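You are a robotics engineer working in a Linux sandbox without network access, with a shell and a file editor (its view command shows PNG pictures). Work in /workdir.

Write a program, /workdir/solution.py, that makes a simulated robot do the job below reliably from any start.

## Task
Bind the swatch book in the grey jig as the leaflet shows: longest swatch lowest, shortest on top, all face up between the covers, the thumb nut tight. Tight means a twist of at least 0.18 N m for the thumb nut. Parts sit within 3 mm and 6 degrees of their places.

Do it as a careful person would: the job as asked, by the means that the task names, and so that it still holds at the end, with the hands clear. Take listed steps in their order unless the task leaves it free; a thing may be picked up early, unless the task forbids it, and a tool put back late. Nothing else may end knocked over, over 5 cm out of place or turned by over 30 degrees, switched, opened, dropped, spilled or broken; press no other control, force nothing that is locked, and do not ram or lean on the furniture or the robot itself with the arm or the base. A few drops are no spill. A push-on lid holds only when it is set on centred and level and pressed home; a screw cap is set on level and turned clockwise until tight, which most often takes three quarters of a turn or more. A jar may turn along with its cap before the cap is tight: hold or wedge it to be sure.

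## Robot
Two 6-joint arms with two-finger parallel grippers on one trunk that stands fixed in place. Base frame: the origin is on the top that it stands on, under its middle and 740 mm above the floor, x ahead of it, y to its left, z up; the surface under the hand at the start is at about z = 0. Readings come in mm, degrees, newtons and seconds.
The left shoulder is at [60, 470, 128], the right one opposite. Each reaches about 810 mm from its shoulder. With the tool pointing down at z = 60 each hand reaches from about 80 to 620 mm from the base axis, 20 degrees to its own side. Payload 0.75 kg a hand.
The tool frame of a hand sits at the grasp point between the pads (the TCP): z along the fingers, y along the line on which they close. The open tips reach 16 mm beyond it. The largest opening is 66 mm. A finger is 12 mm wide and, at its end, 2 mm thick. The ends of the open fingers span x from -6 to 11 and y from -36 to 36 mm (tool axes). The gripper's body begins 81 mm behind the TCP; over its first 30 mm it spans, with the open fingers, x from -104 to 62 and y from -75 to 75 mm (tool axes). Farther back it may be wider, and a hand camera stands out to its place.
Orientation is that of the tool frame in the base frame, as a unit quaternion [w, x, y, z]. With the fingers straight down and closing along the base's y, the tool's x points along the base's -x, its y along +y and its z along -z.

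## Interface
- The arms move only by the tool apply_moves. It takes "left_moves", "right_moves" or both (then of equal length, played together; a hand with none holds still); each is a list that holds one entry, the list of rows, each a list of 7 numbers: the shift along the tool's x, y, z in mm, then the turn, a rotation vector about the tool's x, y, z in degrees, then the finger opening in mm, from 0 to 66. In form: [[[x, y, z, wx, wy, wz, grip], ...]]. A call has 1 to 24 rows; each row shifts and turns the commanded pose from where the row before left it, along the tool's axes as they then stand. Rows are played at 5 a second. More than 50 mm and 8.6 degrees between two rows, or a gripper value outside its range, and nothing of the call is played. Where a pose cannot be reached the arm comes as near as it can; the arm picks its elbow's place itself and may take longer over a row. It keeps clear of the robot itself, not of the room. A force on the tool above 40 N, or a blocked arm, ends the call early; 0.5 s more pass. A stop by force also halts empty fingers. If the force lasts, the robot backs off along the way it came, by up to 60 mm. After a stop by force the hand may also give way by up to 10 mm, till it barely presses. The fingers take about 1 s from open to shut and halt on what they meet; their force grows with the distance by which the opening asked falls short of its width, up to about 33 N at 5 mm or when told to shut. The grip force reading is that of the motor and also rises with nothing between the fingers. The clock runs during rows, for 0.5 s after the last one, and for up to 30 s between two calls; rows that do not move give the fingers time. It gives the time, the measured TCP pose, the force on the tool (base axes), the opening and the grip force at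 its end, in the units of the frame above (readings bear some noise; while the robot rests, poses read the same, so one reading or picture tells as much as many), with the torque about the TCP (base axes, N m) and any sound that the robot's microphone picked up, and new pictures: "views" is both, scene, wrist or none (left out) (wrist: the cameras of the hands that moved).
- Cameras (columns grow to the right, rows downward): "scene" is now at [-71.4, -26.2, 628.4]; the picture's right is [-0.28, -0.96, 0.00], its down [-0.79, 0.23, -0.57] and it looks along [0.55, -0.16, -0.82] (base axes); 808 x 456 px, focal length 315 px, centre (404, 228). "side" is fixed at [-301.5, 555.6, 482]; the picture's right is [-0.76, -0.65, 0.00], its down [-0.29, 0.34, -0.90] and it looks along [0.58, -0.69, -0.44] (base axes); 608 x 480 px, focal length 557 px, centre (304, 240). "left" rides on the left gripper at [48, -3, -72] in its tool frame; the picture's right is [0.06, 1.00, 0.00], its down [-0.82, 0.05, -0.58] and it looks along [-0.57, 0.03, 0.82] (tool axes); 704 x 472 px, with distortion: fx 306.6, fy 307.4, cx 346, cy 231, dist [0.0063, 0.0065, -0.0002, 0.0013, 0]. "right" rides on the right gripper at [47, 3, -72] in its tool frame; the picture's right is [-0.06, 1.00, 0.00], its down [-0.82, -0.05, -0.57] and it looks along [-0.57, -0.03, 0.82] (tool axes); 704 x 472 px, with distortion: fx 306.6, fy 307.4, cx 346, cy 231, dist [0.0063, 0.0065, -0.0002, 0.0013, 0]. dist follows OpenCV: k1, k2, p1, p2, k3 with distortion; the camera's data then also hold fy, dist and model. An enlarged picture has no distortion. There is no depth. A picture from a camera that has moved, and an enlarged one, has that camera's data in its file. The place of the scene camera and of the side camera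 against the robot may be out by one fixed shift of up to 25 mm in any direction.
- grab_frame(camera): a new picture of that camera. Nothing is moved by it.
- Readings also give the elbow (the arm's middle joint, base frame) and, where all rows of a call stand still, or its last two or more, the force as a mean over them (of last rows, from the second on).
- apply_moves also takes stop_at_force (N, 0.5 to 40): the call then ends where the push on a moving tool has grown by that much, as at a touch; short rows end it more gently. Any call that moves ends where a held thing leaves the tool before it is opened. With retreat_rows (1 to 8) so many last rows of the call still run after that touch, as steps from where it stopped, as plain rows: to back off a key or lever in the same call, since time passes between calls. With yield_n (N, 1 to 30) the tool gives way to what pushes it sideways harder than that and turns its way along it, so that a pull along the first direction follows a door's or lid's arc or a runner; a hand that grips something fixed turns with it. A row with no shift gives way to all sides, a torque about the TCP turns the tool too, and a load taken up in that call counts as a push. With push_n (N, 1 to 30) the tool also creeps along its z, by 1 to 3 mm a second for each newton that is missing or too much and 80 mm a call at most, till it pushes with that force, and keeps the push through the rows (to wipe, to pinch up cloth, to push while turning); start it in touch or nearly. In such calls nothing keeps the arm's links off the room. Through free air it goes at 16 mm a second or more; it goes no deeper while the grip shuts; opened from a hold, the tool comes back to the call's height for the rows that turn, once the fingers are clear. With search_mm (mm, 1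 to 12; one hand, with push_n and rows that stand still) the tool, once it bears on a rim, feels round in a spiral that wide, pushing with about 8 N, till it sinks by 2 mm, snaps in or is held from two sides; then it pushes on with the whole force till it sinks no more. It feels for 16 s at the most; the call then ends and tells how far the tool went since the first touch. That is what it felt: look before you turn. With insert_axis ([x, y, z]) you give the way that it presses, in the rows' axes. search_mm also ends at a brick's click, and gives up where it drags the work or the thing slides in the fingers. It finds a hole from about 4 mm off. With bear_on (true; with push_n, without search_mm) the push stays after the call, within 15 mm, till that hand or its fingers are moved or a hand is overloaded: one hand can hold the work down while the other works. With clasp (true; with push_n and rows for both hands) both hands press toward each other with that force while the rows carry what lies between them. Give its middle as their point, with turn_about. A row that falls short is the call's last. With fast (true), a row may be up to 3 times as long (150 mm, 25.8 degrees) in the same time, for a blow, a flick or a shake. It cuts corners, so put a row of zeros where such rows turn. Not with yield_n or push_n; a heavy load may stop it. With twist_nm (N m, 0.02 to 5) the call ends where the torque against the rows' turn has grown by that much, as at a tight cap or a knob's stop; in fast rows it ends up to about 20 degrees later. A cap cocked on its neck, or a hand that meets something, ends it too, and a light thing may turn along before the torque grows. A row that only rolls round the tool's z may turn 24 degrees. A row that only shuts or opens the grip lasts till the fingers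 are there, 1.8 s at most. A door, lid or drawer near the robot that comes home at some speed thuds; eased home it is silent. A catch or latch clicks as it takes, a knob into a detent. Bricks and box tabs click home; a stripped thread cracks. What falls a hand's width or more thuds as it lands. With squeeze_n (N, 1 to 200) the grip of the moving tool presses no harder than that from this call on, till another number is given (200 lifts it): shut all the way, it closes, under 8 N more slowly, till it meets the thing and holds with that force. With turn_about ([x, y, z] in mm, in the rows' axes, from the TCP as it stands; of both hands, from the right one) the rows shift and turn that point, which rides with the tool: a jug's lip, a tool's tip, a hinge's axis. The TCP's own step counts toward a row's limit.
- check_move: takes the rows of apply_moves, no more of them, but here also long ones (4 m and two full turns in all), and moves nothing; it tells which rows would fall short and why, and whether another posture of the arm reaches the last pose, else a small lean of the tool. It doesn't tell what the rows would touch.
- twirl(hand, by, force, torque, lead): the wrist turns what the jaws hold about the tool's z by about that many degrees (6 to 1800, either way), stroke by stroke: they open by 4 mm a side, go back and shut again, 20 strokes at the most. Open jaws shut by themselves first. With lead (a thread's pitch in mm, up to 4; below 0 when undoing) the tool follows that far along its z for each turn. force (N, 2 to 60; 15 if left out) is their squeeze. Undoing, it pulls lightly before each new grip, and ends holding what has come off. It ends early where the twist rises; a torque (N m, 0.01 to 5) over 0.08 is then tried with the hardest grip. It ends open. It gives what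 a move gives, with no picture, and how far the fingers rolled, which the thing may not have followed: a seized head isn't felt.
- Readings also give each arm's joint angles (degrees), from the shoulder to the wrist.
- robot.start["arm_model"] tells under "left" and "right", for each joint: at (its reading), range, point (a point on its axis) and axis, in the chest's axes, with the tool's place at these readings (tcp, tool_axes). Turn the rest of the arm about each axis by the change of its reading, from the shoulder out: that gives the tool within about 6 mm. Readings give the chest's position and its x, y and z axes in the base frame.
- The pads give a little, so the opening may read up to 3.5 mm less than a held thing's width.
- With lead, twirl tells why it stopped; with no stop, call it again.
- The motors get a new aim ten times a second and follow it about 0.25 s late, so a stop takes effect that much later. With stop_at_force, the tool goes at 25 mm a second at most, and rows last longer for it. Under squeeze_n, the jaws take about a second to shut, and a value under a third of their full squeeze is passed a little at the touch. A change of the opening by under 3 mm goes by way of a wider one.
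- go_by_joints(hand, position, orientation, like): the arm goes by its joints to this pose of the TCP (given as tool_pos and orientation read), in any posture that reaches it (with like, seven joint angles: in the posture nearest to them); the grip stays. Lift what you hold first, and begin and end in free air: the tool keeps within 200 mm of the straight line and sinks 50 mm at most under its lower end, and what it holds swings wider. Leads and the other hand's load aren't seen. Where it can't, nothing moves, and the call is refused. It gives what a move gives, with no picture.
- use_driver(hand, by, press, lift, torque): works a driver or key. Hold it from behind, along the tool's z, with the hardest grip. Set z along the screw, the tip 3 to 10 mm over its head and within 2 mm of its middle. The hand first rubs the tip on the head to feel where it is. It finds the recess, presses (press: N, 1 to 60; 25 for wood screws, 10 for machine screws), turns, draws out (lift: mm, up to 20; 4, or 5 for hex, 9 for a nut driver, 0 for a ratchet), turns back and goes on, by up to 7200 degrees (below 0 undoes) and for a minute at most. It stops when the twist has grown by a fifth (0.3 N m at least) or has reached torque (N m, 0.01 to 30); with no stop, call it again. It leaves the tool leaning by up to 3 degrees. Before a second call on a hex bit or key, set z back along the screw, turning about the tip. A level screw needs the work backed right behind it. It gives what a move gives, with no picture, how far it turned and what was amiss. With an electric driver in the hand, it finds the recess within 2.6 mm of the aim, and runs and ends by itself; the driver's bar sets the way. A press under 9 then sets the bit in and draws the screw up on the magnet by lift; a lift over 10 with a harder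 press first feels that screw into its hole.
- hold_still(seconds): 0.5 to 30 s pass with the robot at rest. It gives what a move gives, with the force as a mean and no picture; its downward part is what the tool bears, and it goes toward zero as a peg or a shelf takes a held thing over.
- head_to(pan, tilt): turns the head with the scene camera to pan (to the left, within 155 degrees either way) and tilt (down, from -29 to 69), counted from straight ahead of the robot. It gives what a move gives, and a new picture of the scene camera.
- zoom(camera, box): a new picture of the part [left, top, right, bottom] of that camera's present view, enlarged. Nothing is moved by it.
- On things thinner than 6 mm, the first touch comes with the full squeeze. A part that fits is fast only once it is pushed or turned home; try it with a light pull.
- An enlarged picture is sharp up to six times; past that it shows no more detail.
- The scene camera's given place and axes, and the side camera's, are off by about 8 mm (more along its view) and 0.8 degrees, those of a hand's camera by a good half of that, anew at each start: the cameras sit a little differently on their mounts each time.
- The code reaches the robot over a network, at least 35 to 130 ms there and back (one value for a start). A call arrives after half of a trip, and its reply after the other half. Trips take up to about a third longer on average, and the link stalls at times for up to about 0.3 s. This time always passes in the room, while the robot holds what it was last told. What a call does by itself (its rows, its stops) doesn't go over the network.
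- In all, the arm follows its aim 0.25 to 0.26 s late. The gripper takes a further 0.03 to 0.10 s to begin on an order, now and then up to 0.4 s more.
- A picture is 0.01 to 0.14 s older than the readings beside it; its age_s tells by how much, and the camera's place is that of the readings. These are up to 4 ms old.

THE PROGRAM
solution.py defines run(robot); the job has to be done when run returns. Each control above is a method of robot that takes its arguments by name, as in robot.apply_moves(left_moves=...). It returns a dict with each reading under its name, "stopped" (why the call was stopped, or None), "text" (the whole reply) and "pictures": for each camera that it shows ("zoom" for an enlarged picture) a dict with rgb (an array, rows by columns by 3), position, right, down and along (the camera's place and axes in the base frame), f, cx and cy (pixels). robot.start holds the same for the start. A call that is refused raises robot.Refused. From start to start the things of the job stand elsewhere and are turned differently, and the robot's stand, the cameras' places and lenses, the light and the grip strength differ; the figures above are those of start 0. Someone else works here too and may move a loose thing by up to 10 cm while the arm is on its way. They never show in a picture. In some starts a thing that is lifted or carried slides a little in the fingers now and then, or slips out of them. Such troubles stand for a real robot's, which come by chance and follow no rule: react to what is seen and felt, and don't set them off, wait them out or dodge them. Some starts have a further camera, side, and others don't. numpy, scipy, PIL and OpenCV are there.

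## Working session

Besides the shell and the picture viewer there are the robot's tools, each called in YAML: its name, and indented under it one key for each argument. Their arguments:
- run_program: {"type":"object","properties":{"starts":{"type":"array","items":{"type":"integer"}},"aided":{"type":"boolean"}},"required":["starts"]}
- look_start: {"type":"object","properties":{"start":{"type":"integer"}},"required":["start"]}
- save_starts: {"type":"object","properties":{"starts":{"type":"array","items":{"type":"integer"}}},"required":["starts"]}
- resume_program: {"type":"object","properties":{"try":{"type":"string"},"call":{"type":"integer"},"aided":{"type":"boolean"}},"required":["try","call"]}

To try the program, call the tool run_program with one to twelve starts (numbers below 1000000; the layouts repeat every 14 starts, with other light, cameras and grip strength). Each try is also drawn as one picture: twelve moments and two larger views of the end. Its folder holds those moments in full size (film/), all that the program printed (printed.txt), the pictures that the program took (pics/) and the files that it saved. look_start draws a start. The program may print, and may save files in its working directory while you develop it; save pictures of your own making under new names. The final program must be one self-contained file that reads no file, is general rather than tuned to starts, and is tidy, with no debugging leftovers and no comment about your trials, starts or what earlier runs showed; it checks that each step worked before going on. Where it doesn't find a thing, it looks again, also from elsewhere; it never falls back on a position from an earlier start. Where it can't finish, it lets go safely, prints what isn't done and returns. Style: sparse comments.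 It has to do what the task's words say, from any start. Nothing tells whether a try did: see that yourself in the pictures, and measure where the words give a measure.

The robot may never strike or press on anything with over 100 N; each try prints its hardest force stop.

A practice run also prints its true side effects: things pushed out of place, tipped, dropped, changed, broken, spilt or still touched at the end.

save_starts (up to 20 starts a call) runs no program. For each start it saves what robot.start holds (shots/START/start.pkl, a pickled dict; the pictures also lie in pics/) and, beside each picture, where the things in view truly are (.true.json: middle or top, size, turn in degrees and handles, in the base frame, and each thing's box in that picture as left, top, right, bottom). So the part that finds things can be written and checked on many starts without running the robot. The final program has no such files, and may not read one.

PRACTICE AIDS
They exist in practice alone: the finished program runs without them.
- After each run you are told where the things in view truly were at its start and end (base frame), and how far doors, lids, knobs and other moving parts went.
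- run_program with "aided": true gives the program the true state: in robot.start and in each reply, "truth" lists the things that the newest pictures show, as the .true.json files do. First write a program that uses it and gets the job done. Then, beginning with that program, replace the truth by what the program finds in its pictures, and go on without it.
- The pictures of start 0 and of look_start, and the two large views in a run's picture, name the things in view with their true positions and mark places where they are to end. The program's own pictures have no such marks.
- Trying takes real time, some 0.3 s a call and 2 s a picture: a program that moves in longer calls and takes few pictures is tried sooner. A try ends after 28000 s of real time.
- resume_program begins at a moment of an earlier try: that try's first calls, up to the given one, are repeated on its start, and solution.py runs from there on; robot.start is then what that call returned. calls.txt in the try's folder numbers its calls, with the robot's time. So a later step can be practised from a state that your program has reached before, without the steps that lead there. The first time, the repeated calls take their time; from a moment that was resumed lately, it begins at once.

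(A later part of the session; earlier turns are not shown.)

View /workdir/pics/m.png

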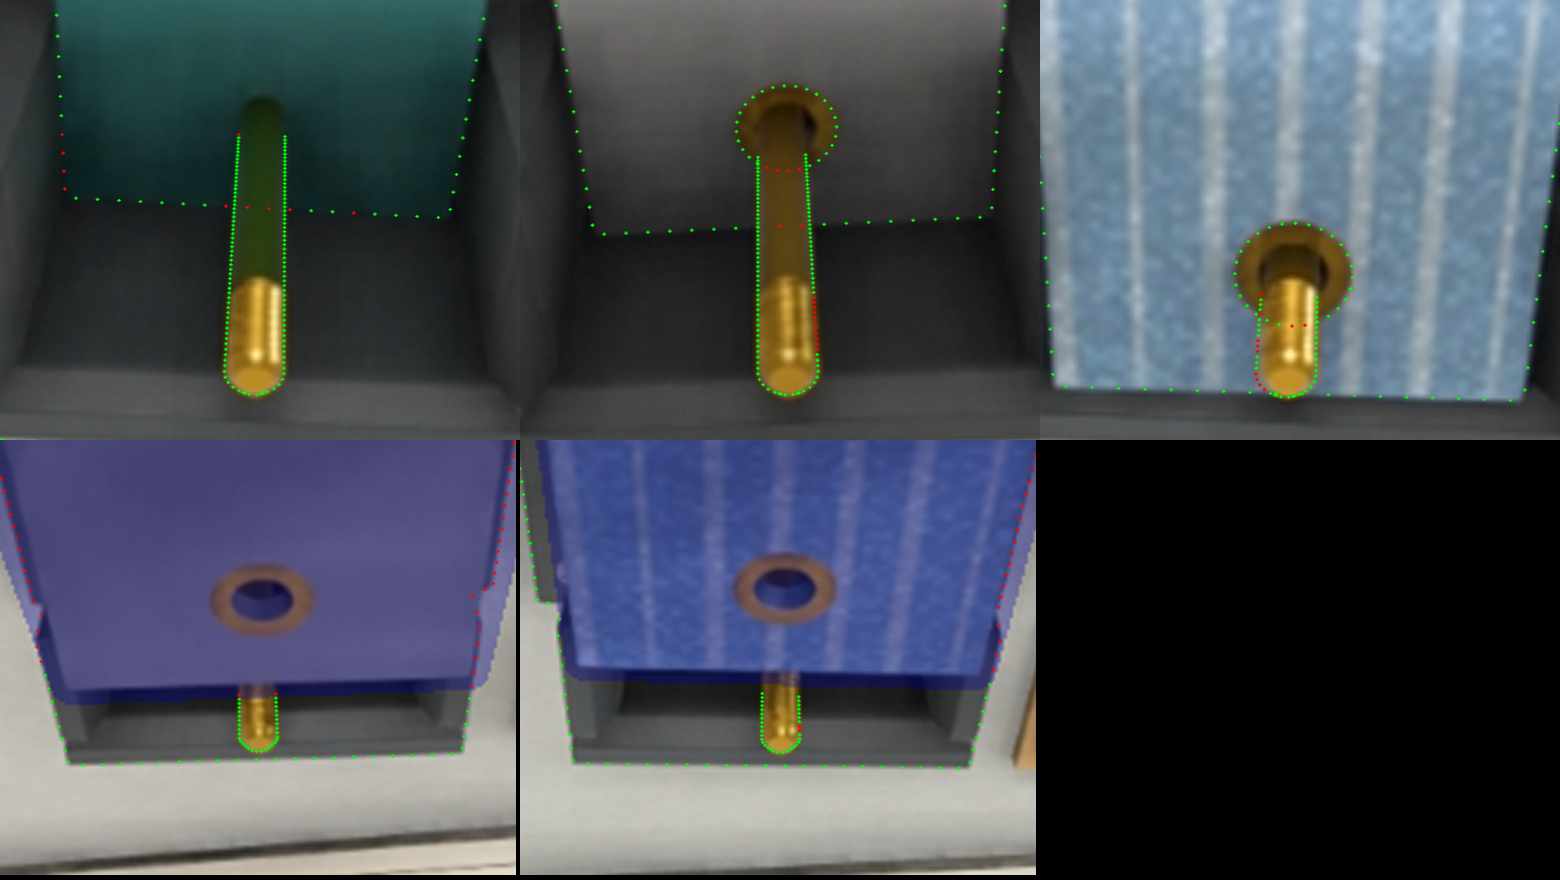

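```bash
cd /workdir; ls . dev dev/src runs; wc -l dev/src/*; cat dev/src/a_geom.py dev/src/b_vision.py
```

```text
.:
dev
pics
runs
shots
solution.py
start0

dev:
S.py
ba0.py
base0.py
build.py
dbg.py
e1.py
e2.py
e3.py
e4.py
fing.py
kin0.py
mont.py
src
t1.py
t2.py
t3.py
t4.py
t5.py
t6.py
t7.py
t8.py
t9.py
vis0.py

dev/src:
a_geom.py
b_vision.py
c_things.py
d_arm.py
e_survey.py
f_hand.py

runs:
002_start3
003_start3
003_start5
004_start3
005_start17
005_start17_fit.pkl
005_start3
005_start3_fit.pkl
007_start0
007_start1
007_start2
007_start3
007_start4
007_start5
007_start6
008_start4
008_start9
009_start4
010_start0
011_start3
jigfits.pkl
jigs.pkl
jigviews.pkl
   73 dev/src/a_geom.py
  172 dev/src/b_vision.py
   58 dev/src/c_things.py
  117 dev/src/d_arm.py
  104 dev/src/e_survey.py
   40 dev/src/f_hand.py
  564 total
"""Binds the swatch book: back cover into the jig, swatches from the longest up, front cover, thumb nut."""
import cv2
import numpy as np
from scipy.spatial.transform import Rotation


class Trouble(Exception):
    """A step that did not work out."""


# Poses are 4x4 matrices, lengths are in mm and angles in degrees.

def frame(R=np.eye(3), p=(0, 0, 0)):
    T = np.eye(4)
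    T[:3, :3], T[:3, 3] = R, p
    return T


def turn(vector):
    return Rotation.from_rotvec(np.asarray(vector, float), degrees=True).as_matrix()


def twist(step):
    return frame(turn(step[3:]), step[:3])


def untwist(T):
    return np.r_[T[:3, 3], Rotation.from_matrix(T[:3, :3]).as_rotvec(degrees=True)]


def shift(x=0, y=0, z=0, yaw=0):
    return twist([x, y, z, 0, 0, yaw])


def inv(T):
    return frame(T[:3, :3].T, -T[:3, :3].T @ T[:3, 3])


def act(T, points):
    return np.asarray(points, float) @ T[:3, :3].T + T[:3, 3]


def norm(v):
    return np.linalg.norm(v, axis=-1)


def unit(v):
    return v / np.maximum(norm(v), 1e-9)[..., None]


def square(M):
    u, _, vt = np.linalg.svd(M)
    return u @ vt


def yaw_of(T):
    return np.degrees(np.arctan2(T[1, 0], T[0, 0]))


def tilt_of(T):
    return np.degrees(np.arccos(np.clip(T[2, 2], -1, 1)))


def levelling(T):
    """The smallest turn that stands the z axis of T upright."""
    return turn(unit(np.cross(T[:3, 2], [0, 0, 1])) * tilt_of(T))


def levelled(T):
    return frame(levelling(T) @ T[:3, :3], T[:3, 3])


DOWN = frame(np.diag([-1.0, 1.0, -1.0]))


class Shot:
    """A picture, its camera, and the pixels that are known to show something in the way."""

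    def __init__(self, picture, pose=None):
        axes = np.column_stack([picture['right'], picture['down'], picture['along']])
        self.pose = frame(square(axes), picture['position']) if pose is None else pose
        self.rgb = picture['rgb'].astype(np.float32)
        self.f = np.array([picture['f'], picture.get('fy', picture['f'])])
        self.centre = np.array([picture['cx'], picture['cy']]) - 0.5
        self.dist = picture.get('dist', [0] * 5)
        self.clear = np.zeros(self.rgb.shape[:2], np.uint8)
        self.clear[3:-3, 3:-3] = 1

    def project(self, points):
        """Pixels of points given in the camera's frame."""
        depth = np.maximum(points[..., 2], 1e-2)
        x, y = np.clip(points[..., 0] / depth, -4, 4), np.clip(points[..., 1] / depth, -4, 4)
        k1, k2, p1, p2, _ = self.dist
        r2 = x * x + y * y
        k = 1 + r2 * (k1 + r2 * k2)
        return np.stack([x * k + 2 * p1 * x * y + p2 * (r2 + 2 * x * x),
                         y * k + 2 * p2 * x * y + p1 * (r2 + 2 * y * y)], -1) * self.f + self.centre

    def pixels(self, T, points):
        return self.project(act(inv(self.pose) @ T, points))

    def hide(self, T, points, margin=3):
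        hull = cv2.convexHull(np.round(self.pixels(T, points)).astype(np.int32))
        cv2.fillConvexPoly(self.clear, hull, 0)
        cv2.polylines(self.clear, [hull], True, 0, 2 * margin + 1)

    def shows(self, uv):
        return sample(self.clear, uv, cv2.INTER_NEAREST) > 0

    def colour(self, T, points):
        uv = self.pixels(T, points)
        uv = uv[self.shows(uv)]
        return np.median(sample(self.rgb, uv), axis=0) if len(uv) else np.zeros(3)


def sample(image, uv, method=cv2.INTER_LINEAR):
    grid = uv.reshape(len(uv), -1, 2).astype(np.float32)
    return cv2.remap(image, grid, None, method).reshape(uv.shape[:-1] + image.shape[2:])


# A shape maps the eye's place to points on its outline, their tangents and the part each belongs to.
# Outlines run anticlockwise round the material.

def trace(corners, spacing):
    """Evenly spaced points and tangents along a polyline."""
    corners = np.asarray(corners, float)
    legs = np.diff(corners, axis=0)
    marks = np.r_[0, np.cumsum(norm(legs))]
    count = max(int(marks[-1] / spacing), 1)
    run = (np.arange(count) + 0.5) * marks[-1] / count
    leg = np.searchsorted(marks, run) - 1
    return corners[leg] + unit(legs[leg]) * (run - marks[leg])[:, None], unit(legs[leg])


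def block(xs, ys, zs):
    return np.array([[x, y, z] for x in xs for y in ys for z in zs], float)


def circle(radius, z, count=32):
    angle = np.arange(count) * 2 * np.pi / count
    return np.c_[radius * np.cos(angle), radius * np.sin(angle), np.full(count, z)]


def silhouette(solids, eye, spacing):
    """The outline of a union of convex solids seen from above."""
    def flat(points):
        return ((points[:, :2] - eye[:2]) / np.maximum(eye[2] - points[:, 2:], 1)).astype(np.float32)

    hulls = [s[cv2.convexHull(flat(s), returnPoints=False)[:, 0]] for s in solids]
    pieces = []
    for index, hull in enumerate(hulls):
        points, tangents = trace(np.vstack([hull, hull[:1]]), spacing)
        free = np.ones(len(points), bool)
        for other in hulls[:index] + hulls[index + 1:]:
            free &= [cv2.pointPolygonTest(flat(other), tuple(map(float, p)), True) < -0.005 for p in flat(points)]
        pieces.append((points[free], tangents[free], np.full(free.sum(), index)))
    return tuple(np.concatenate(column) for column in zip(*pieces))


class Outline:
    """A shape at a pose as one shot sees it, with how its edges move when the pose changes."""

    def __init__(self, shot, T, shape):
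        self.to_camera = inv(shot.pose) @ T
        self.points, tangents, self.parts = shape(inv(self.to_camera)[:3, 3])
        self.uv = shot.pixels(T, self.points)
        self.along = unit(shot.pixels(T, self.points + 0.1 * tangents) - self.uv)
        self.out = np.c_[-self.along[:, 1], self.along[:, 0]]
        self.scale = shot.f[0] / np.maximum(act(self.to_camera, self.points)[:, 2], 20)
        self.slopes = np.stack([((shot.pixels(T @ twist(0.05 * e), self.points) - self.uv) * self.out).sum(1) / 0.05
                                for e in np.eye(6)], 1)
        self.seen = shot.shows(self.uv)


def contrast(shot, outline, steps, gap, image):
    """For each change of pose: how well the outline parts one even colour from its surroundings."""
    turned = np.einsum('hij,pj->hpi', turn(steps[:, 3:]), outline.points, optimize=True) + steps[:, None, :3]
    uv = shot.project(act(outline.to_camera, turned))
    reach = outline.out * (gap * outline.scale)[:, None]
    seen = shot.shows(uv - reach) & shot.shows(uv + reach)
    inside, outside = sample(image, uv - reach), sample(image, uv + reach)
    own = (inside * seen[..., None]).sum(1, keepdims=True) / (seen.sum(1)[:, None, None] + 1e-3)
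    near, far = norm(inside - own.astype(np.float32)), norm(outside - own.astype(np.float32))
    merit = far / (far + 20) - near / (near + 20)
    return (merit * seen).sum(1) / (seen.sum(1) + 0.15 * seen.shape[1])


def search(shot, T, shape, spread, gaps=(5, 4, 3, 2, 1.4, 1), count=2500):
    """Evolves poses round T toward the best contrast. Returns the best one and its contrast."""
    rng, spread = np.random.default_rng(0), np.array(spread, float) + 1e-3
    outline = Outline(shot, T, shape)
    rows = outline.slopes[outline.seen] / outline.scale[outline.seen, None]
    if len(rows) < 10:
        return T, 0.0
    steps = rng.normal(size=(2 * count, 6)) * spread
    for gap in gaps:
        image = cv2.GaussianBlur(shot.rgb, (0, 0), 0.35 * gap * np.median(outline.scale[outline.seen]))
        merit = contrast(shot, outline, steps, gap, image)
        order = np.argsort(0.004 * ((steps / spread) ** 2).sum(1) - merit)[:50]
        best, score = steps[order], merit[order[0]]
        scatter = np.linalg.inv(rows.T @ rows / len(rows) / (0.25 * gap) ** 2 + np.diag(4 / spread ** 2))
        steps = np.vstack([best, best[rng.integers(50, size=count)] + rng.multivariate_normal([0] * 6, scatter, count)])
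    return T @ twist(best[0]), score


def edge_offsets(shot, outline, reach):
    """How far outward the picture's edge lies from each outline point, in pixels, and whether there is one."""
    across = np.arange(-reach - 3, reach + 3.1, 0.5)
    line = outline.uv[:, None] + across[:, None] * outline.out[:, None]
    colours = np.mean([sample(shot.rgb, line + k * outline.along[:, None]) for k in (-1.5, -0.5, 0.5, 1.5)], axis=0)
    strength = np.zeros(colours.shape[:2])
    strength[:, 2:-2] = norm(colours[:, 4:] + colours[:, 3:-1] - colours[:, 1:-3] - colours[:, :-4]) / 2
    peak = (strength >= np.roll(strength, 1, 1)) & (strength > np.roll(strength, -1, 1)) & (np.abs(across) <= reach)
    rank = peak * np.sqrt(strength) * np.exp(-0.5 * (across / reach) ** 2)
    rows, at = np.arange(len(line)), np.clip(rank.argmax(1), 1, len(across) - 2)
    before, top, after = (strength[rows, at + k] for k in (-1, 0, 1))
    offsets = across[at] + 0.25 * (before - after) / np.minimum(before - 2 * top + after, -1e-6)
    return offsets, peak[rows, at] & (top > 7) & shot.shows(line[rows, at])


class Fit:
    """The pose that lays a shape's outline on the picture's edges, staying within about spread of a guess."""

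    def __init__(self, shot, guess, shape, spread, start=None):
        stiffness = np.diag(1 / (np.array(spread, float) + 1e-3) ** 2)
        self.shot, self.pose = shot, guess if start is None else start
        for reach in (5, 3, 2):
            self.outline = outline = Outline(shot, self.pose, shape)
            offsets, found = edge_offsets(shot, outline, reach)
            J, drift, step = outline.slopes, untwist(inv(guess) @ self.pose), np.zeros(6)
            for cut in np.geomspace(reach + 1, 1.2, 6):
                weight = found * np.clip(1 - ((offsets - J @ step) / cut) ** 2, 0, 1) ** 2
                step = np.linalg.solve(J.T @ (weight[:, None] * J) + stiffness,
                                       J.T @ (weight * offsets) - stiffness @ drift)
            self.pose = self.pose @ twist(step)
        self.offsets, self.hits = offsets - J @ step, weight > 0.1

    def support(self, *parts):
        """The share of the outline in view that has an edge under it."""
        chosen = self.outline.seen & (np.isin(self.outline.parts, parts) if parts else True)
        return (self.hits & chosen).sum() / max(chosen.sum(), 5)


def locate(shot, guess, shape, spread, **options):
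    return Fit(shot, guess, shape, spread, search(shot, guess, shape, spread, **options)[0])
```

```bash
cd /workdir; cat dev/src/c_things.py dev/src/d_arm.py
```

```text
# Cards have their origin on the top face at the hole or post, with x toward that end.
# The jig has its origin on the table under the post's place, the nut at the middle of its top.
HALF_WIDTH, HEAD, EYELET = 27.0, 15.5, 6.45
SWATCH_LENGTHS = (176, 164, 152, 140, 128, 116, 104, 92)
POST_HEIGHT, RAIL_TOP, REST_TOP, NUT_HEIGHT, NUT_RADIUS = 50.0, 20.0, 16.0, 15.0, 12.8
SIDES, HEAD_END, TAIL_END, RING = range(4)

JIG = [block((-189.3, 39.4), (-54.6, 54.6), (1.3, 10)), block((-10.5, 23.9), (-35.6, 35.6), (10, 62.9))]
POST = np.vstack([circle(3, 0), circle(3, POST_HEIGHT - 1.3), circle(1.8, POST_HEIGHT)])
NUT = np.vstack([circle(NUT_RADIUS, -NUT_HEIGHT), circle(NUT_RADIUS, -1.5), circle(NUT_RADIUS - 1.2, 0)])


class Card:
    def __init__(self, name, length, thickness, eyelet=True):
        self.name, self.length, self.thickness, self.eyelet = name, length, thickness, eyelet
        self.solid = block((HEAD - length, HEAD), (-HALF_WIDTH, HALF_WIDTH), (-thickness, 0))

    def shape(self, eye):
        points, tangents, _ = silhouette([self.solid], eye, 3)
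        parts = np.where(np.abs(tangents[:, 0]) > 0.5, SIDES, np.where(points[:, 0] > 0, HEAD_END, TAIL_END))
        if not self.eyelet:
            return points, tangents, parts
        ring = circle(EYELET, 0, 28)
        return (np.vstack([points, ring]), np.vstack([tangents, np.cross(unit(ring), [0, 0, 1])]),
                np.r_[parts, [RING] * len(ring)])


def jig_shape(eye):
    return silhouette(JIG, eye, 3.5)


def post_shape(eye):
    return silhouette([POST], eye, 0.8)


def nut_shape(eye):
    return silhouette([NUT], eye, 1.2)


def finger_corners(opening, side):
    """From the back edge of a finger round its tip to its front edge, in the tool's frame."""
    corners = np.array([[14.1, 15.7, -14], [7.9, 3.5, 15.7], [7.9, 0.1, 15.7], [-1.6, 0.1, 15.7], [-18.1, 4.7, -30]])
    return (corners + [0, opening / 2, 0]) * [1, side, 1]


def finger_shape(opening):
    traced = [trace(finger_corners(opening, side)[::-side], 1.2) for side in (1, -1)]
    points, tangents = (np.vstack(column) for column in zip(*traced))
    return lambda eye: (points, tangents, (points[:, 1] > 0).astype(int))


def hide_fingers(shot, tool, opening):
    for side in (1, -1):
        corners = finger_corners(opening, side)
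        beyond = [[22, side * (opening / 2 + 34), -48], [-31, side * (opening / 2 + 7), -66], [0, side * 110, -66]]
        shot.hide(tool, np.vstack([corners, beyond]), int(shot.f[0] / 90))


class Arm:
    """Brings the read tool pose onto a target by feeding each joint's lag forward."""

    JOINTS = [0, 1, 3, 4, 5, 6]

    def __init__(self, robot, name):
        self.robot, self.name = robot, name
        self.side = 1 if name == 'left' else -1
        model, chest = robot.start['arm_model'][name], np.array(robot.start['chest position'])
        self.zero, self.limits, points, axes = (np.array(model[k], float)[self.JOINTS]
                                                for k in ('at', 'range', 'point', 'axis'))
        self.points, self.axes = points + chest, unit(axes)
        self.home = frame(square(np.array(model['tool_axes']).T), model['tcp'] + chest)
        self.lean = np.eye(3)
        self.take(robot.start)
        self.grip = 66
        self.aim = self.q.copy()
        self.sag = np.zeros(6)

    def take(self, reply):
        w, x, y, z = reply[self.name + '_orientation']
        self.read = frame(Rotation.from_quat([x, y, z, w]).as_matrix(), reply[self.name + '_tool_pos'])
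        self.q = self.solve(self.read, np.array(reply[self.name + '_joint angles'])[self.JOINTS])
        self.width = reply[self.name + '_width']
        self.reply = reply

    @property
    def pose(self):
        """The read pose, with the tilt of the hand as its camera last showed it."""
        return frame(self.lean @ self.read[:3, :3], self.read[:3, 3])

    def chain(self, q):
        T, axes, points = np.eye(4), [], []
        for axis, point, R in zip(self.axes, self.points, turn(self.axes * (q - self.zero)[:, None])):
            axes.append(T[:3, :3] @ axis)
            points.append(act(T, point))
            T = T @ frame(R, point - R @ point)
        T = T @ self.home
        return T, np.c_[np.radians(np.cross(axes, T[:3, 3] - np.array(points))), axes].T

    def solve(self, target, q):
        for _ in range(40):
            T, J = self.chain(q)
            error = np.r_[target[:3, 3] - T[:3, 3], untwist(target @ inv(T))[3:]]
            if np.abs(error).max() < 1e-3:
                break
            step = np.linalg.solve(J.T @ J + 1e-3 * np.eye(6), J.T @ error)
            q = q + step * min(1, 15 / np.abs(step).max())
            q[2] = max(q[2], self.limits[2, 0])
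        return q

    def joints_for(self, target, q=None, margin=2):
        """Joint angles for a target, or None if it is out of reach."""
        target = frame(self.lean.T @ target[:3, :3], target[:3, 3])
        q = self.solve(target, self.q if q is None else q)
        near = np.abs(untwist(inv(target) @ self.chain(q)[0])).max() < 0.1
        return q if near and np.all(q > self.limits[:, 0] + margin) and np.all(q < self.limits[:, 1] - margin) else None

    def play(self, rows, **options):
        for first in range(0, len(rows), 24):
            part = [[float(v) for v in row] for row in rows[first:first + 24]]
            self.take(self.robot.apply_moves(**{self.name + '_moves': [part]}, **options))
            if self.reply['stopped']:
                self.aim = self.q + self.sag
                return False
        return True

    def friction(self, target):
        """How far each joint trails its aim while it moves; the shoulder's share grows with the reach."""
        reach = norm(target[:2, 3] - self.points[0, :2])
        return np.array([0.24, np.interp(reach, [270, 540], [0.38, 0.78]), 0.38, 0.16, 0.09, 0.18])

    def move(self, *targets, step=35, learn=True, **options):
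        """One pass along straight lines through the targets. False if it was stopped."""
        q, aim, here, rows = self.q, self.aim, self.pose, []
        for target in targets:
            delta = untwist(inv(here) @ target)
            count = int(1.5 * max(norm(delta[:3]) / step, norm(delta[3:]) / 7)) + 1 + (norm(delta[:3]) > 4)
            drag = np.zeros(6)
            for share in np.sin(np.linspace(0, np.pi / 2, count + 1)[1:]):
                wanted = self.joints_for(here @ twist(delta * share), q, margin=-1)
                if wanted is None:
                    raise Trouble('the %s hand cannot reach there' % self.name)
                moving = np.abs(wanted - q) > 0.035
                drag = np.where(moving, np.sign(wanted - q) * self.friction(target), drag)
                q = np.where(moving, wanted, q)
                last, aim = aim, np.clip(q + self.sag + drag, self.limits[:, 0] + 0.5, self.limits[:, 1] - 0.5)
                row = untwist(inv(self.chain(last)[0]) @ self.chain(aim)[0])
                pieces = int(max(norm(row[:3]) / 49, norm(row[3:]) / 8.4)) + 1
                marks = [twist(row * i / pieces) for i in range(pieces + 1)]
                rows += [[*untwist(inv(a) @ b), self.grip] for a, b in zip(marks, marks[1:])]
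            here = target
        self.aim, gain = aim, 1.0 if norm(delta[:3]) > 30 else 0.7
        if not self.play(rows + [[0] * 6 + [self.grip]], **options):
            return False
        if learn:
            self.sag += gain * np.where(drag != 0, q - self.q, 0)
        return True

    def miss(self, target):
        error = untwist(inv(target) @ self.pose)
        return max(norm(error[:3]), 2 * norm(error[3:]))

    def goto(self, *targets, within=2.0, step=35):
        """Moves through free air and settles on the last target."""
        for _ in range(7):
            if not self.move(*targets, step=step):
                raise Trouble('the %s hand met something: %s' % (self.name, self.reply['stopped']))
            targets = targets[-1:]
            if self.miss(targets[0]) < within:
                break

    def set_grip(self, opening, **options):
        self.grip = opening
        self.play([[0] * 6 + [opening]] * 3, **options)
```

```bash
cd /workdir; cat dev/src/e_survey.py dev/src/f_hand.py dev/build.py dev/dbg.py dev/e1.py dev/e4.py
```

```text
class Plan(Shot):
    """Scene pictures joined into one view straight down, a pixel to the millimetre at the cards' height."""

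    NEAR, FAR, WIDE, LEVEL = 40, 660, 660, 20

    def __init__(self, shots):
        eye = shots[0].pose[:3, 3]
        x, y = np.mgrid[self.FAR:self.NEAR:-1, self.WIDE:-self.WIDE:-1]
        ground = np.stack([x, y, np.full(x.shape, self.LEVEL)], -1)
        total, weights = np.zeros(ground.shape), np.full(x.shape + (1,), 1e-6)
        for shot in shots:
            uv = shot.pixels(np.eye(4), ground)
            weight = sample(cv2.distanceTransform(shot.clear, cv2.DIST_L2, 3), uv)[..., None] ** 2
            total, weights = total + weight * sample(shot.rgb, uv), weights + weight
        super().__init__({'rgb': total / weights, 'position': eye, 'f': eye[2] - self.LEVEL,
                          'right': [0, -1, 0], 'down': [-1, 0, 0], 'along': [0, 0, -1],
                          'cx': self.WIDE - eye[1] + 0.5, 'cy': self.FAR - eye[0] + 0.5})
        self.clear &= weights[..., 0] > 1
        self.table = np.median(self.rgb[self.clear > 0], axis=0)
        self.tint = cv2.GaussianBlur(self.rgb / self.table, (0, 0), 1)

    def place(self, uv, z, yaw=0):
        eye = self.pose[:3, 3]
        level = np.array([self.FAR - uv[1], self.WIDE - uv[0], self.LEVEL])
        return shift(*(eye + (level - eye) * (eye[2] - z) / self.f[0]), yaw)

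    def peaks(self, response, count):
        response = (response * self.clear).astype(np.float32)
        v, u = np.nonzero((response == cv2.dilate(response, np.ones((21, 21)))) & (response > 0))
        return [(u[i], v[i]) for i in np.argsort(-response[v, u])[:count]]

    def strips(self, mask, least_width, least_area, z):
        """The middle of each large patch of a mask, once for each way along it."""
        disc = cv2.getStructuringElement(cv2.MORPH_ELLIPSE, (least_width, least_width))
        mask = cv2.morphologyEx((mask * self.clear).astype(np.uint8), cv2.MORPH_CLOSE, np.ones((7, 7)))
        mask = cv2.morphologyEx(mask, cv2.MORPH_OPEN, disc)
        for contour in cv2.findContours(mask, cv2.RETR_EXTERNAL, cv2.CHAIN_APPROX_NONE)[0]:
            if least_area < cv2.contourArea(contour) < 3 * least_area:
                middle, (a, b), angle = cv2.minAreaRect(contour)
                for flip in (0, 180):
                    yield self.place(middle, z, flip - angle - 90 * (a > b))

    def find_jig(self):
        dark = (self.tint.max(2) < 0.68) & (self.tint.min(2) > 0.65 * self.tint.max(2))
        fits = [locate(self, middle @ shift(70, 0, -10), jig_shape, [12, 8, 12, 0.7, 0.7, 4])
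                for middle in self.strips(dark, 61, 16000, 10)]
        return max((fit for fit in fits if fit.support() > 0.7), key=Fit.support, default=None)

    def find_back_cover(self, card):
        red, green, blue = np.moveaxis(self.tint, 2, 0)
        teal = (red < 0.62 * np.minimum(green, blue)) & (np.abs(green - blue) < 0.25 * green)
        found = []
        for middle in self.strips(teal, 19, 5500, self.LEVEL):
            fit = locate(self, middle @ shift(card.length / 2 - HEAD), card.shape, [6, 6, 3, 12, 2, 3])
            post = [self.colour(fit.pose @ twist([0, 0, 0, roll, 0, 0]), np.outer(range(15, 46, 3), [0, 0, 1]))
                    for roll in range(-45, 46, 3)]
            if fit.support() > 0.55:
                found.append((max(brassiness(colour / self.table) for colour in post), fit.pose))
        return max(found, key=lambda item: item[0])[1] if found else None

    def card_at(self, spot):
        """Reads the way and length of the card round an eyelet. Returns how sure that is, its pose and its length."""
        xs, yaws, ends = np.arange(HEAD + 3, -190, -1.5), np.arange(0, 360, 2), np.arange(-21, 22, 7)
        ys = np.r_[HALF_WIDTH - 3.5, 3.5 - HALF_WIDTH, HALF_WIDTH + 3.5, -3.5 - HALF_WIDTH, ends]
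        origin, grid = self.place(spot, self.LEVEL), block(xs, ys, [0])
        own = self.colour(origin, np.vstack([circle(10, 0), circle(12, 0)]))
        uv = self.pixels(origin, grid @ turn(np.outer(yaws, [0, 0, -1])))
        apart = norm(sample(self.rgb, uv) - own).reshape(len(yaws), len(xs), len(ys))
        other = apart / (apart + 25)
        sides = (other[..., 2:4] - other[..., :2]).sum(2)
        across = other[..., 4:].mean(2)
        step = across[:, 4:] - across[:, :-4]
        merit = (np.cumsum(sides[:, 2:-2] - 0.25, axis=1) + 36 * (step - step[:, :1]))[:, 45:]
        way, end = np.unravel_index(merit.argmax(), merit.shape)
        length = HEAD - xs[end + 47]
        return merit.max() / length ** 0.5, origin @ shift(yaw=yaws[way]), length

    def find_cards(self):
        """Every card with an eyelet, as (pose, length)."""
        def around(image, inner, outer):
            radius = np.hypot(*np.mgrid[-13:14, -13:14])
            kernel = ((radius >= inner) & (radius <= outer)).astype(np.float32)
            return cv2.filter2D(image, -1, kernel / kernel.sum())

        rim = around(self.tint, 9, 12)
        unevenness = np.sqrt(np.abs(around(self.tint ** 2, 9, 12) - rim ** 2).sum(2))
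        response = norm(around(self.tint, 0, 6.5) - rim) / (unevenness + 0.15)
        return [(merit, pose, length) for merit, pose, length in map(self.card_at, self.peaks(response, 24))]

    def find_nuts(self):
        """Places of round brass things, the likeliest first."""
        brass = np.clip(brassiness(self.tint), 0, 0.75).astype(np.float32)
        radius = np.hypot(*np.mgrid[-26:27, -26:27])
        core, rim = radius < 12, (radius > 21) & (radius < 26)
        response = cv2.filter2D(brass, -1, core / core.sum() - rim / rim.sum())
        return [(response[v, u], self.place((u, v), NUT_HEIGHT / 2) @ shift(z=NUT_HEIGHT / 2))
                for u, v in self.peaks(response, 4)]


def brassiness(tint):
    red, green, blue = np.moveaxis(tint, -1, 0)
    return (np.minimum(red, 1.3 * green) - blue) / (np.maximum(red, green) + 0.05)


class Hand(Arm):
    """An arm with its camera. Places are kept as this hand sees them, since each arm reads a little off."""

    def __init__(self, robot, name):
        super().__init__(robot, name)
        self.nominal = self.mount = inv(self.read) @ Shot(robot.start['pictures'][name]).pose
        self.offset = np.zeros(3)
        self.jig = self.jig_lean = None

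    def shot(self, fingers=True):
        shot = Shot(self.robot.grab_frame(camera=self.name)['pictures'][self.name])
        self.read = shot.pose @ inv(self.nominal)
        shot.pose = self.pose @ self.mount
        if fingers:
            hide_fingers(shot, self.pose, self.width + 1)
        return shot

    def park(self, forward=0):
        self.lean = np.eye(3)
        self.goto(shift(300 + forward, 330 * self.side, 260) @ DOWN, within=15)

    def calibrate(self):
        """Finds how the camera really sits from the outline of the fingers."""
        for forward in (0, -70, 50, -35):
            self.park(forward)
            shot = self.shot(fingers=False)
            fit = locate(shot, self.pose, finger_shape(self.width), [6, 4, 6, 0.45, 0.45, 0.45],
                         gaps=(3, 2.5, 2, 1.5, 1, 0.7, 0.5))
            if min(fit.support(0), fit.support(1)) > 0.8:
                self.mount = inv(fit.pose) @ shot.pose
                return
        raise Trouble('the %s camera does not show its fingers' % self.name)

    def level_on(self, seen):
        """Takes a thing that lies level as the measure of the hand's tilt, and returns its place anew."""
        before = self.pose
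        self.lean = levelling(seen) @ self.lean
        return self.pose @ inv(before) @ seen
import glob,sys
src=''.join(open(f).read() for f in sorted(glob.glob('/workdir/dev/src/*.py')))
open('/workdir/dev/S.py','w').write(src)
if len(sys.argv)>1:
    open('/workdir/solution.py','w').write(src+('' if sys.argv[1]=='final' else '\n\n'+open(sys.argv[1]).read()))
import sys,pickle,json,glob,os,time; sys.path.insert(0,'/workdir/dev')
from S import *
np.set_printoptions(precision=2,suppress=True,linewidth=200)
def tool_of(r,n):
    w,x,y,z=r[n+'_orientation']; return frame(Rotation.from_quat([x,y,z,w]).as_matrix(),r[n+'_tool_pos'])
def overlay(fits,sc=1,crop=None,label=''):
    fits=fits if isinstance(fits,(list,tuple)) else [fits]
    sh=fits[0].shot; im=sh.rgb.copy(); im[sh.clear==0]=im[sh.clear==0]*.7+[0,0,50]
    im=cv2.resize(im.clip(0,255).astype(np.uint8),None,fx=sc,fy=sc,interpolation=cv2.INTER_CUBIC)
    for f in fits:
        for u,h in zip(sh.pixels(f.pose,f.outline.points),f.hits):
            if np.abs(u).max()<4000: cv2.circle(im,tuple(int(round(((x+.5)*sc-.5)*16)) for x in u),16,(0,255,0) if h else (255,0,0),-1,cv2.LINE_AA,4)
    if crop: im=im[int(crop[1]*sc):int(crop[3]*sc),int(crop[0]*sc):int(crop[2]*sc)].copy()
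    cv2.putText(im,label,(4,16),0,.55,(255,0,255),2)
    return im
def sheet(ims,cols,out='/workdir/pics/m.png',width=1560):
    h=max(i.shape[0] for i in ims); w=max(i.shape[1] for i in ims); rows=-(-len(ims)//cols)
    W=np.zeros((rows*h,cols*w,3),np.uint8)
    for k,i in enumerate(ims): W[k//cols*h:k//cols*h+i.shape[0],k%cols*w:k%cols*w+i.shape[1]]=i
    if W.shape[1]>width: W=cv2.resize(W,None,fx=width/W.shape[1],fy=width/W.shape[1],interpolation=cv2.INTER_AREA)
    cv2.imwrite(out,W[...,::-1])
def starts(): return sorted(map(int,os.listdir('/workdir/shots')))
def start(s): return pickle.load(open(f'/workdir/shots/{s}/start.pkl','rb'))
def truth(s):
    T={}
    for f in glob.glob(f'/workdir/shots/{s}/pics/*.true.json'):
        j=json.load(open(f)); j=j if isinstance(j,list) else j.get('things',j)
        for t in j: T.setdefault(t['name'],t)
    return T
def recs(run):
    out=[]
    for tag,rgb,v,poses in pickle.load(open(f'/workdir/runs/{run}/rec.pkl','rb')):
        sh=Shot.__new__(Shot); vars(sh).update(v); sh.rgb=rgb.astype(np.float32); out.append((tag,sh,poses))
    return out
def raw(sh,label='',crop=None,sc=1):
    im=sh.rgb.astype(np.uint8)
    if crop: im=im[crop[1]:crop[3],crop[0]:crop[2]]
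    im=cv2.resize(im,None,fx=sc,fy=sc,interpolation=cv2.INTER_CUBIC).copy(); cv2.putText(im,label,(4,16),0,.55,(255,0,255),2); return im
import pickle
np.set_printoptions(precision=2, suppress=True, linewidth=160)
def run(robot):
    out={'start':{k:v for k,v in robot.start.items()}}
    arms=[Arm(robot,n) for n in ('left','right')]
    for a in arms:
        T=shift(300,330*a.side,260)@DOWN
        e=[]
        for i in range(5):
            a.move(T); e.append(norm(untwist(inv(T)@a.pose)[:3]))
        print(np.array(e))
    r=robot.head_to(pan=0,tilt=52); out['scene']=r
    p=r['pictures']['scene']
    R=np.column_stack([p['right'],p['down'],p['along']])
    out['zoom']=[]
    for x0,x1 in ((40,370),(300,660)):
        for y0,y1 in ((-640,30),(-30,640)):
            P=(np.array([[x,y,20] for x in (x0,x1) for y in (y0,y1)])-p['position'])@R
            uv=P[:,:2]/P[:,2:]*p['f']+[p['cx'],p['cy']]
            box=np.r_[np.maximum(uv.min(0),0),np.minimum(uv.max(0),[808,456])]
            out['zoom'].append(robot.zoom(camera='scene',box=[int(v) for v in box]))
    for n in ('left','right'): out[n]=robot.grab_frame(camera=n)
    out['last']=arms[1].reply
    pickle.dump(out,open('out.pkl','wb'))
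import pickle
np.set_printoptions(precision=2, suppress=True, linewidth=200)
REC=[]
def note(tag,*fits):
    for f in fits: print('  ',tag,untwist(f.pose),'sup',[round(float(f.support(p)),2) for p in np.unique(f.outline.parts)])
    REC.append((tag,fits[0].shot.rgb.astype(np.uint8),{k:v for k,v in vars(fits[0].shot).items() if k!='rgb'},[f.pose for f in fits]))
TIP=15.7
def grasp(card,pitch,back=42,below=3):
    tip=shift(-back,0,-card.thickness-below)
    return tip@twist([0,0,0,0,-pitch,0])@DOWN@shift(-3,0,-TIP)
def st(h,tag,T): print('  ',tag,'miss',untwist(inv(T)@h.pose),'F',h.reply[h.name+'_wrist_force'],'w',h.width,h.reply[h.name+'_finger_force'])
def true(robot,name):
    t=[t for t in robot.grab_frame(camera='scene')['truth'] if t['name']==name]
    return t[0] if t else None
def look_jig(h,pose,spread):
    h.goto(pose); sh=h.shot(); f=locate(sh,h.jig,jig_shape,spread); note('jig',f)
    return sh,f
def run(robot):
    try: job(robot)
    finally: pickle.dump(REC,open('rec.pkl','wb'))
def job(robot):
    H={n:Hand(robot,n) for n in ('left','right')}
    for h in H.values(): h.calibrate()
    r=robot.head_to(pan=0,tilt=52); T={t['name']:t for t in r['truth']}
    plan=Plan([Shot(r['pictures']['scene'])]); jig=plan.find_jig().pose; jig=shift(*jig[:2,3],0,yaw_of(jig))
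    cards=[Card('back cover',186,5,False)]+[Card(n+' swatch',L,4) for n,L in zip('grey blue green yellow orange pink purple white'.split(),SWATCH_LENGTHS)]+[Card('front cover',78,5)]
    height=RAIL_TOP; post=np.zeros(2); last=None
    for card in cards[:N]:
        t=T[card.name]; guess=shift(*t['centre'][:2],16+card.thickness,t['yaw']+90)@shift(card.length/2-HEAD)
        h=H['left' if t['centre'][1]>jig[1,3] else 'right']; pitch=0
        if last is not None and last is not h: last.park()
        last=h
        print(card.name,h.name)
        hover=shift(0,0,RAIL_TOP+5+POST_HEIGHT+4+card.thickness)@grasp(card,pitch)
        if h.jig is None:
            h.jig=jig
            sh,f=look_jig(h,jig@shift(-120,0,130)@DOWN,[20,20,10,2.5,2.5,3]); h.jig=h.level_on(f.pose)
            sh,f=look_jig(h,h.jig@shift(-40)@hover,[3,3,3,1,1,1]); h.jig=h.level_on(f.pose)
            sh,f=look_jig(h,h.jig@hover,[3,3,3,1,1,1]); h.jig=h.level_on(f.pose); h.jig_lean=h.lean
            h.goto(h.jig@shift(-40,0,25)@hover)
        h.goto(guess@shift(HEAD-card.length+35,0,110)@DOWN,within=6)
        f=locate(h.shot(),guess,card.shape,[18,18,10,2.5,2.5,4]); note('over',f); seen=h.level_on(f.pose)
        G=grasp(card,pitch,42 if card.eyelet else 60)
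        h.goto(seen@shift(z=30)@G)
        f=locate(h.shot(),seen,card.shape,[3,3,3,1,1,1]); note('near',f); seen=h.level_on(f.pose)
        h.goto(seen@shift(z=12)@G,within=1.5); h.goto(seen@G,within=1.5,step=12); st(h,'at grip',seen@G)
        h.set_grip(0); st(h,'shut',seen@G); held=inv(h.pose)@seen
        h.goto(seen@shift(z=90)@G,within=10)
        f=locate(h.shot(),h.pose@held,card.shape,[2,2,2,1.5,1.5,1]); note('held',f); held=inv(h.pose)@f.pose; print('   held vs plan',untwist(G@held))
        h.lean=h.jig_lean
        def at(z,dx=0): return h.jig@shift(post[0]+dx-(0 if card.eyelet else 1.2),post[1],z+card.thickness)@inv(held)
        top=RAIL_TOP+5+POST_HEIGHT
        h.goto(at(top+20,-40),at(top+4,-40),within=1.5)
        sh=h.shot(); f=locate(sh,h.pose@held,card.shape,[1,1,1,1,1,1]); held=inv(h.pose)@f.pose; print('   held vs plan',untwist(G@held))
        sh.hide(f.pose,card.solid)
        if not card.eyelet: sh.hide(f.pose,POST)
        j=Fit(sh,h.jig,jig_shape,[2,2,2,.5,.5,.5]); note('standoff',f,j); print('   jig with load',untwist(inv(h.jig)@j.pose))
        h.goto(at(top+4),within=1); st(h,'hover',at(top+4))
        f=Fit(h.shot(),h.pose@held,card.shape,[1,1,1,1,1,1]); note('hover',f)
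        h.move(at(top-8),step=6,learn=False); st(h,'in',at(top-8))
        f=locate(h.shot(),h.pose@held,card.shape,[1,1,2,1,4,1]); note('in',f); print('   card in jig',untwist(inv(h.jig)@f.pose))
        end=height+(4.5 if card.eyelet else 1)
        h.move(at(end),step=8,learn=False); st(h,'low',at(end))
        f=locate(h.shot(),h.pose@held,card.shape,[1,1,2,1,4,1]); note('low',f); print('   card in jig',untwist(inv(h.jig)@f.pose))
        h.set_grip(66); height+=card.thickness
        h.goto(h.jig@hover,within=1.5)
        sh=h.shot(); j=Fit(sh,h.jig,jig_shape,[2,2,2,.5,.5,.5]); print('   jig again',untwist(inv(h.jig)@j.pose))
        f=locate(sh,j.pose@shift(*post,height),card.shape,[1.5,1.5,1.5,1,1,1.5]); print('   placed',untwist(inv(j.pose)@f.pose),'want z',height)
        out=top-height-1
        shape=lambda eye:tuple(c[post_shape(eye)[0][:,2]>POST_HEIGHT-min(out,25)] for c in post_shape(eye))
        p=locate(sh,j.pose@shift(*post,RAIL_TOP+5),shape,[1.5,1.5,0,0,0,0],gaps=(1.5,1,.7,.5),count=300); note('placed',j,f,p)
        post=untwist(inv(j.pose)@p.pose)[:2]; print('   post',post)
        h.jig=h.level_on(j.pose); h.jig_lean=h.lean
        h.goto(h.jig@shift(-40,0,25)@hover,within=8)
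    last.park()
N=3
```

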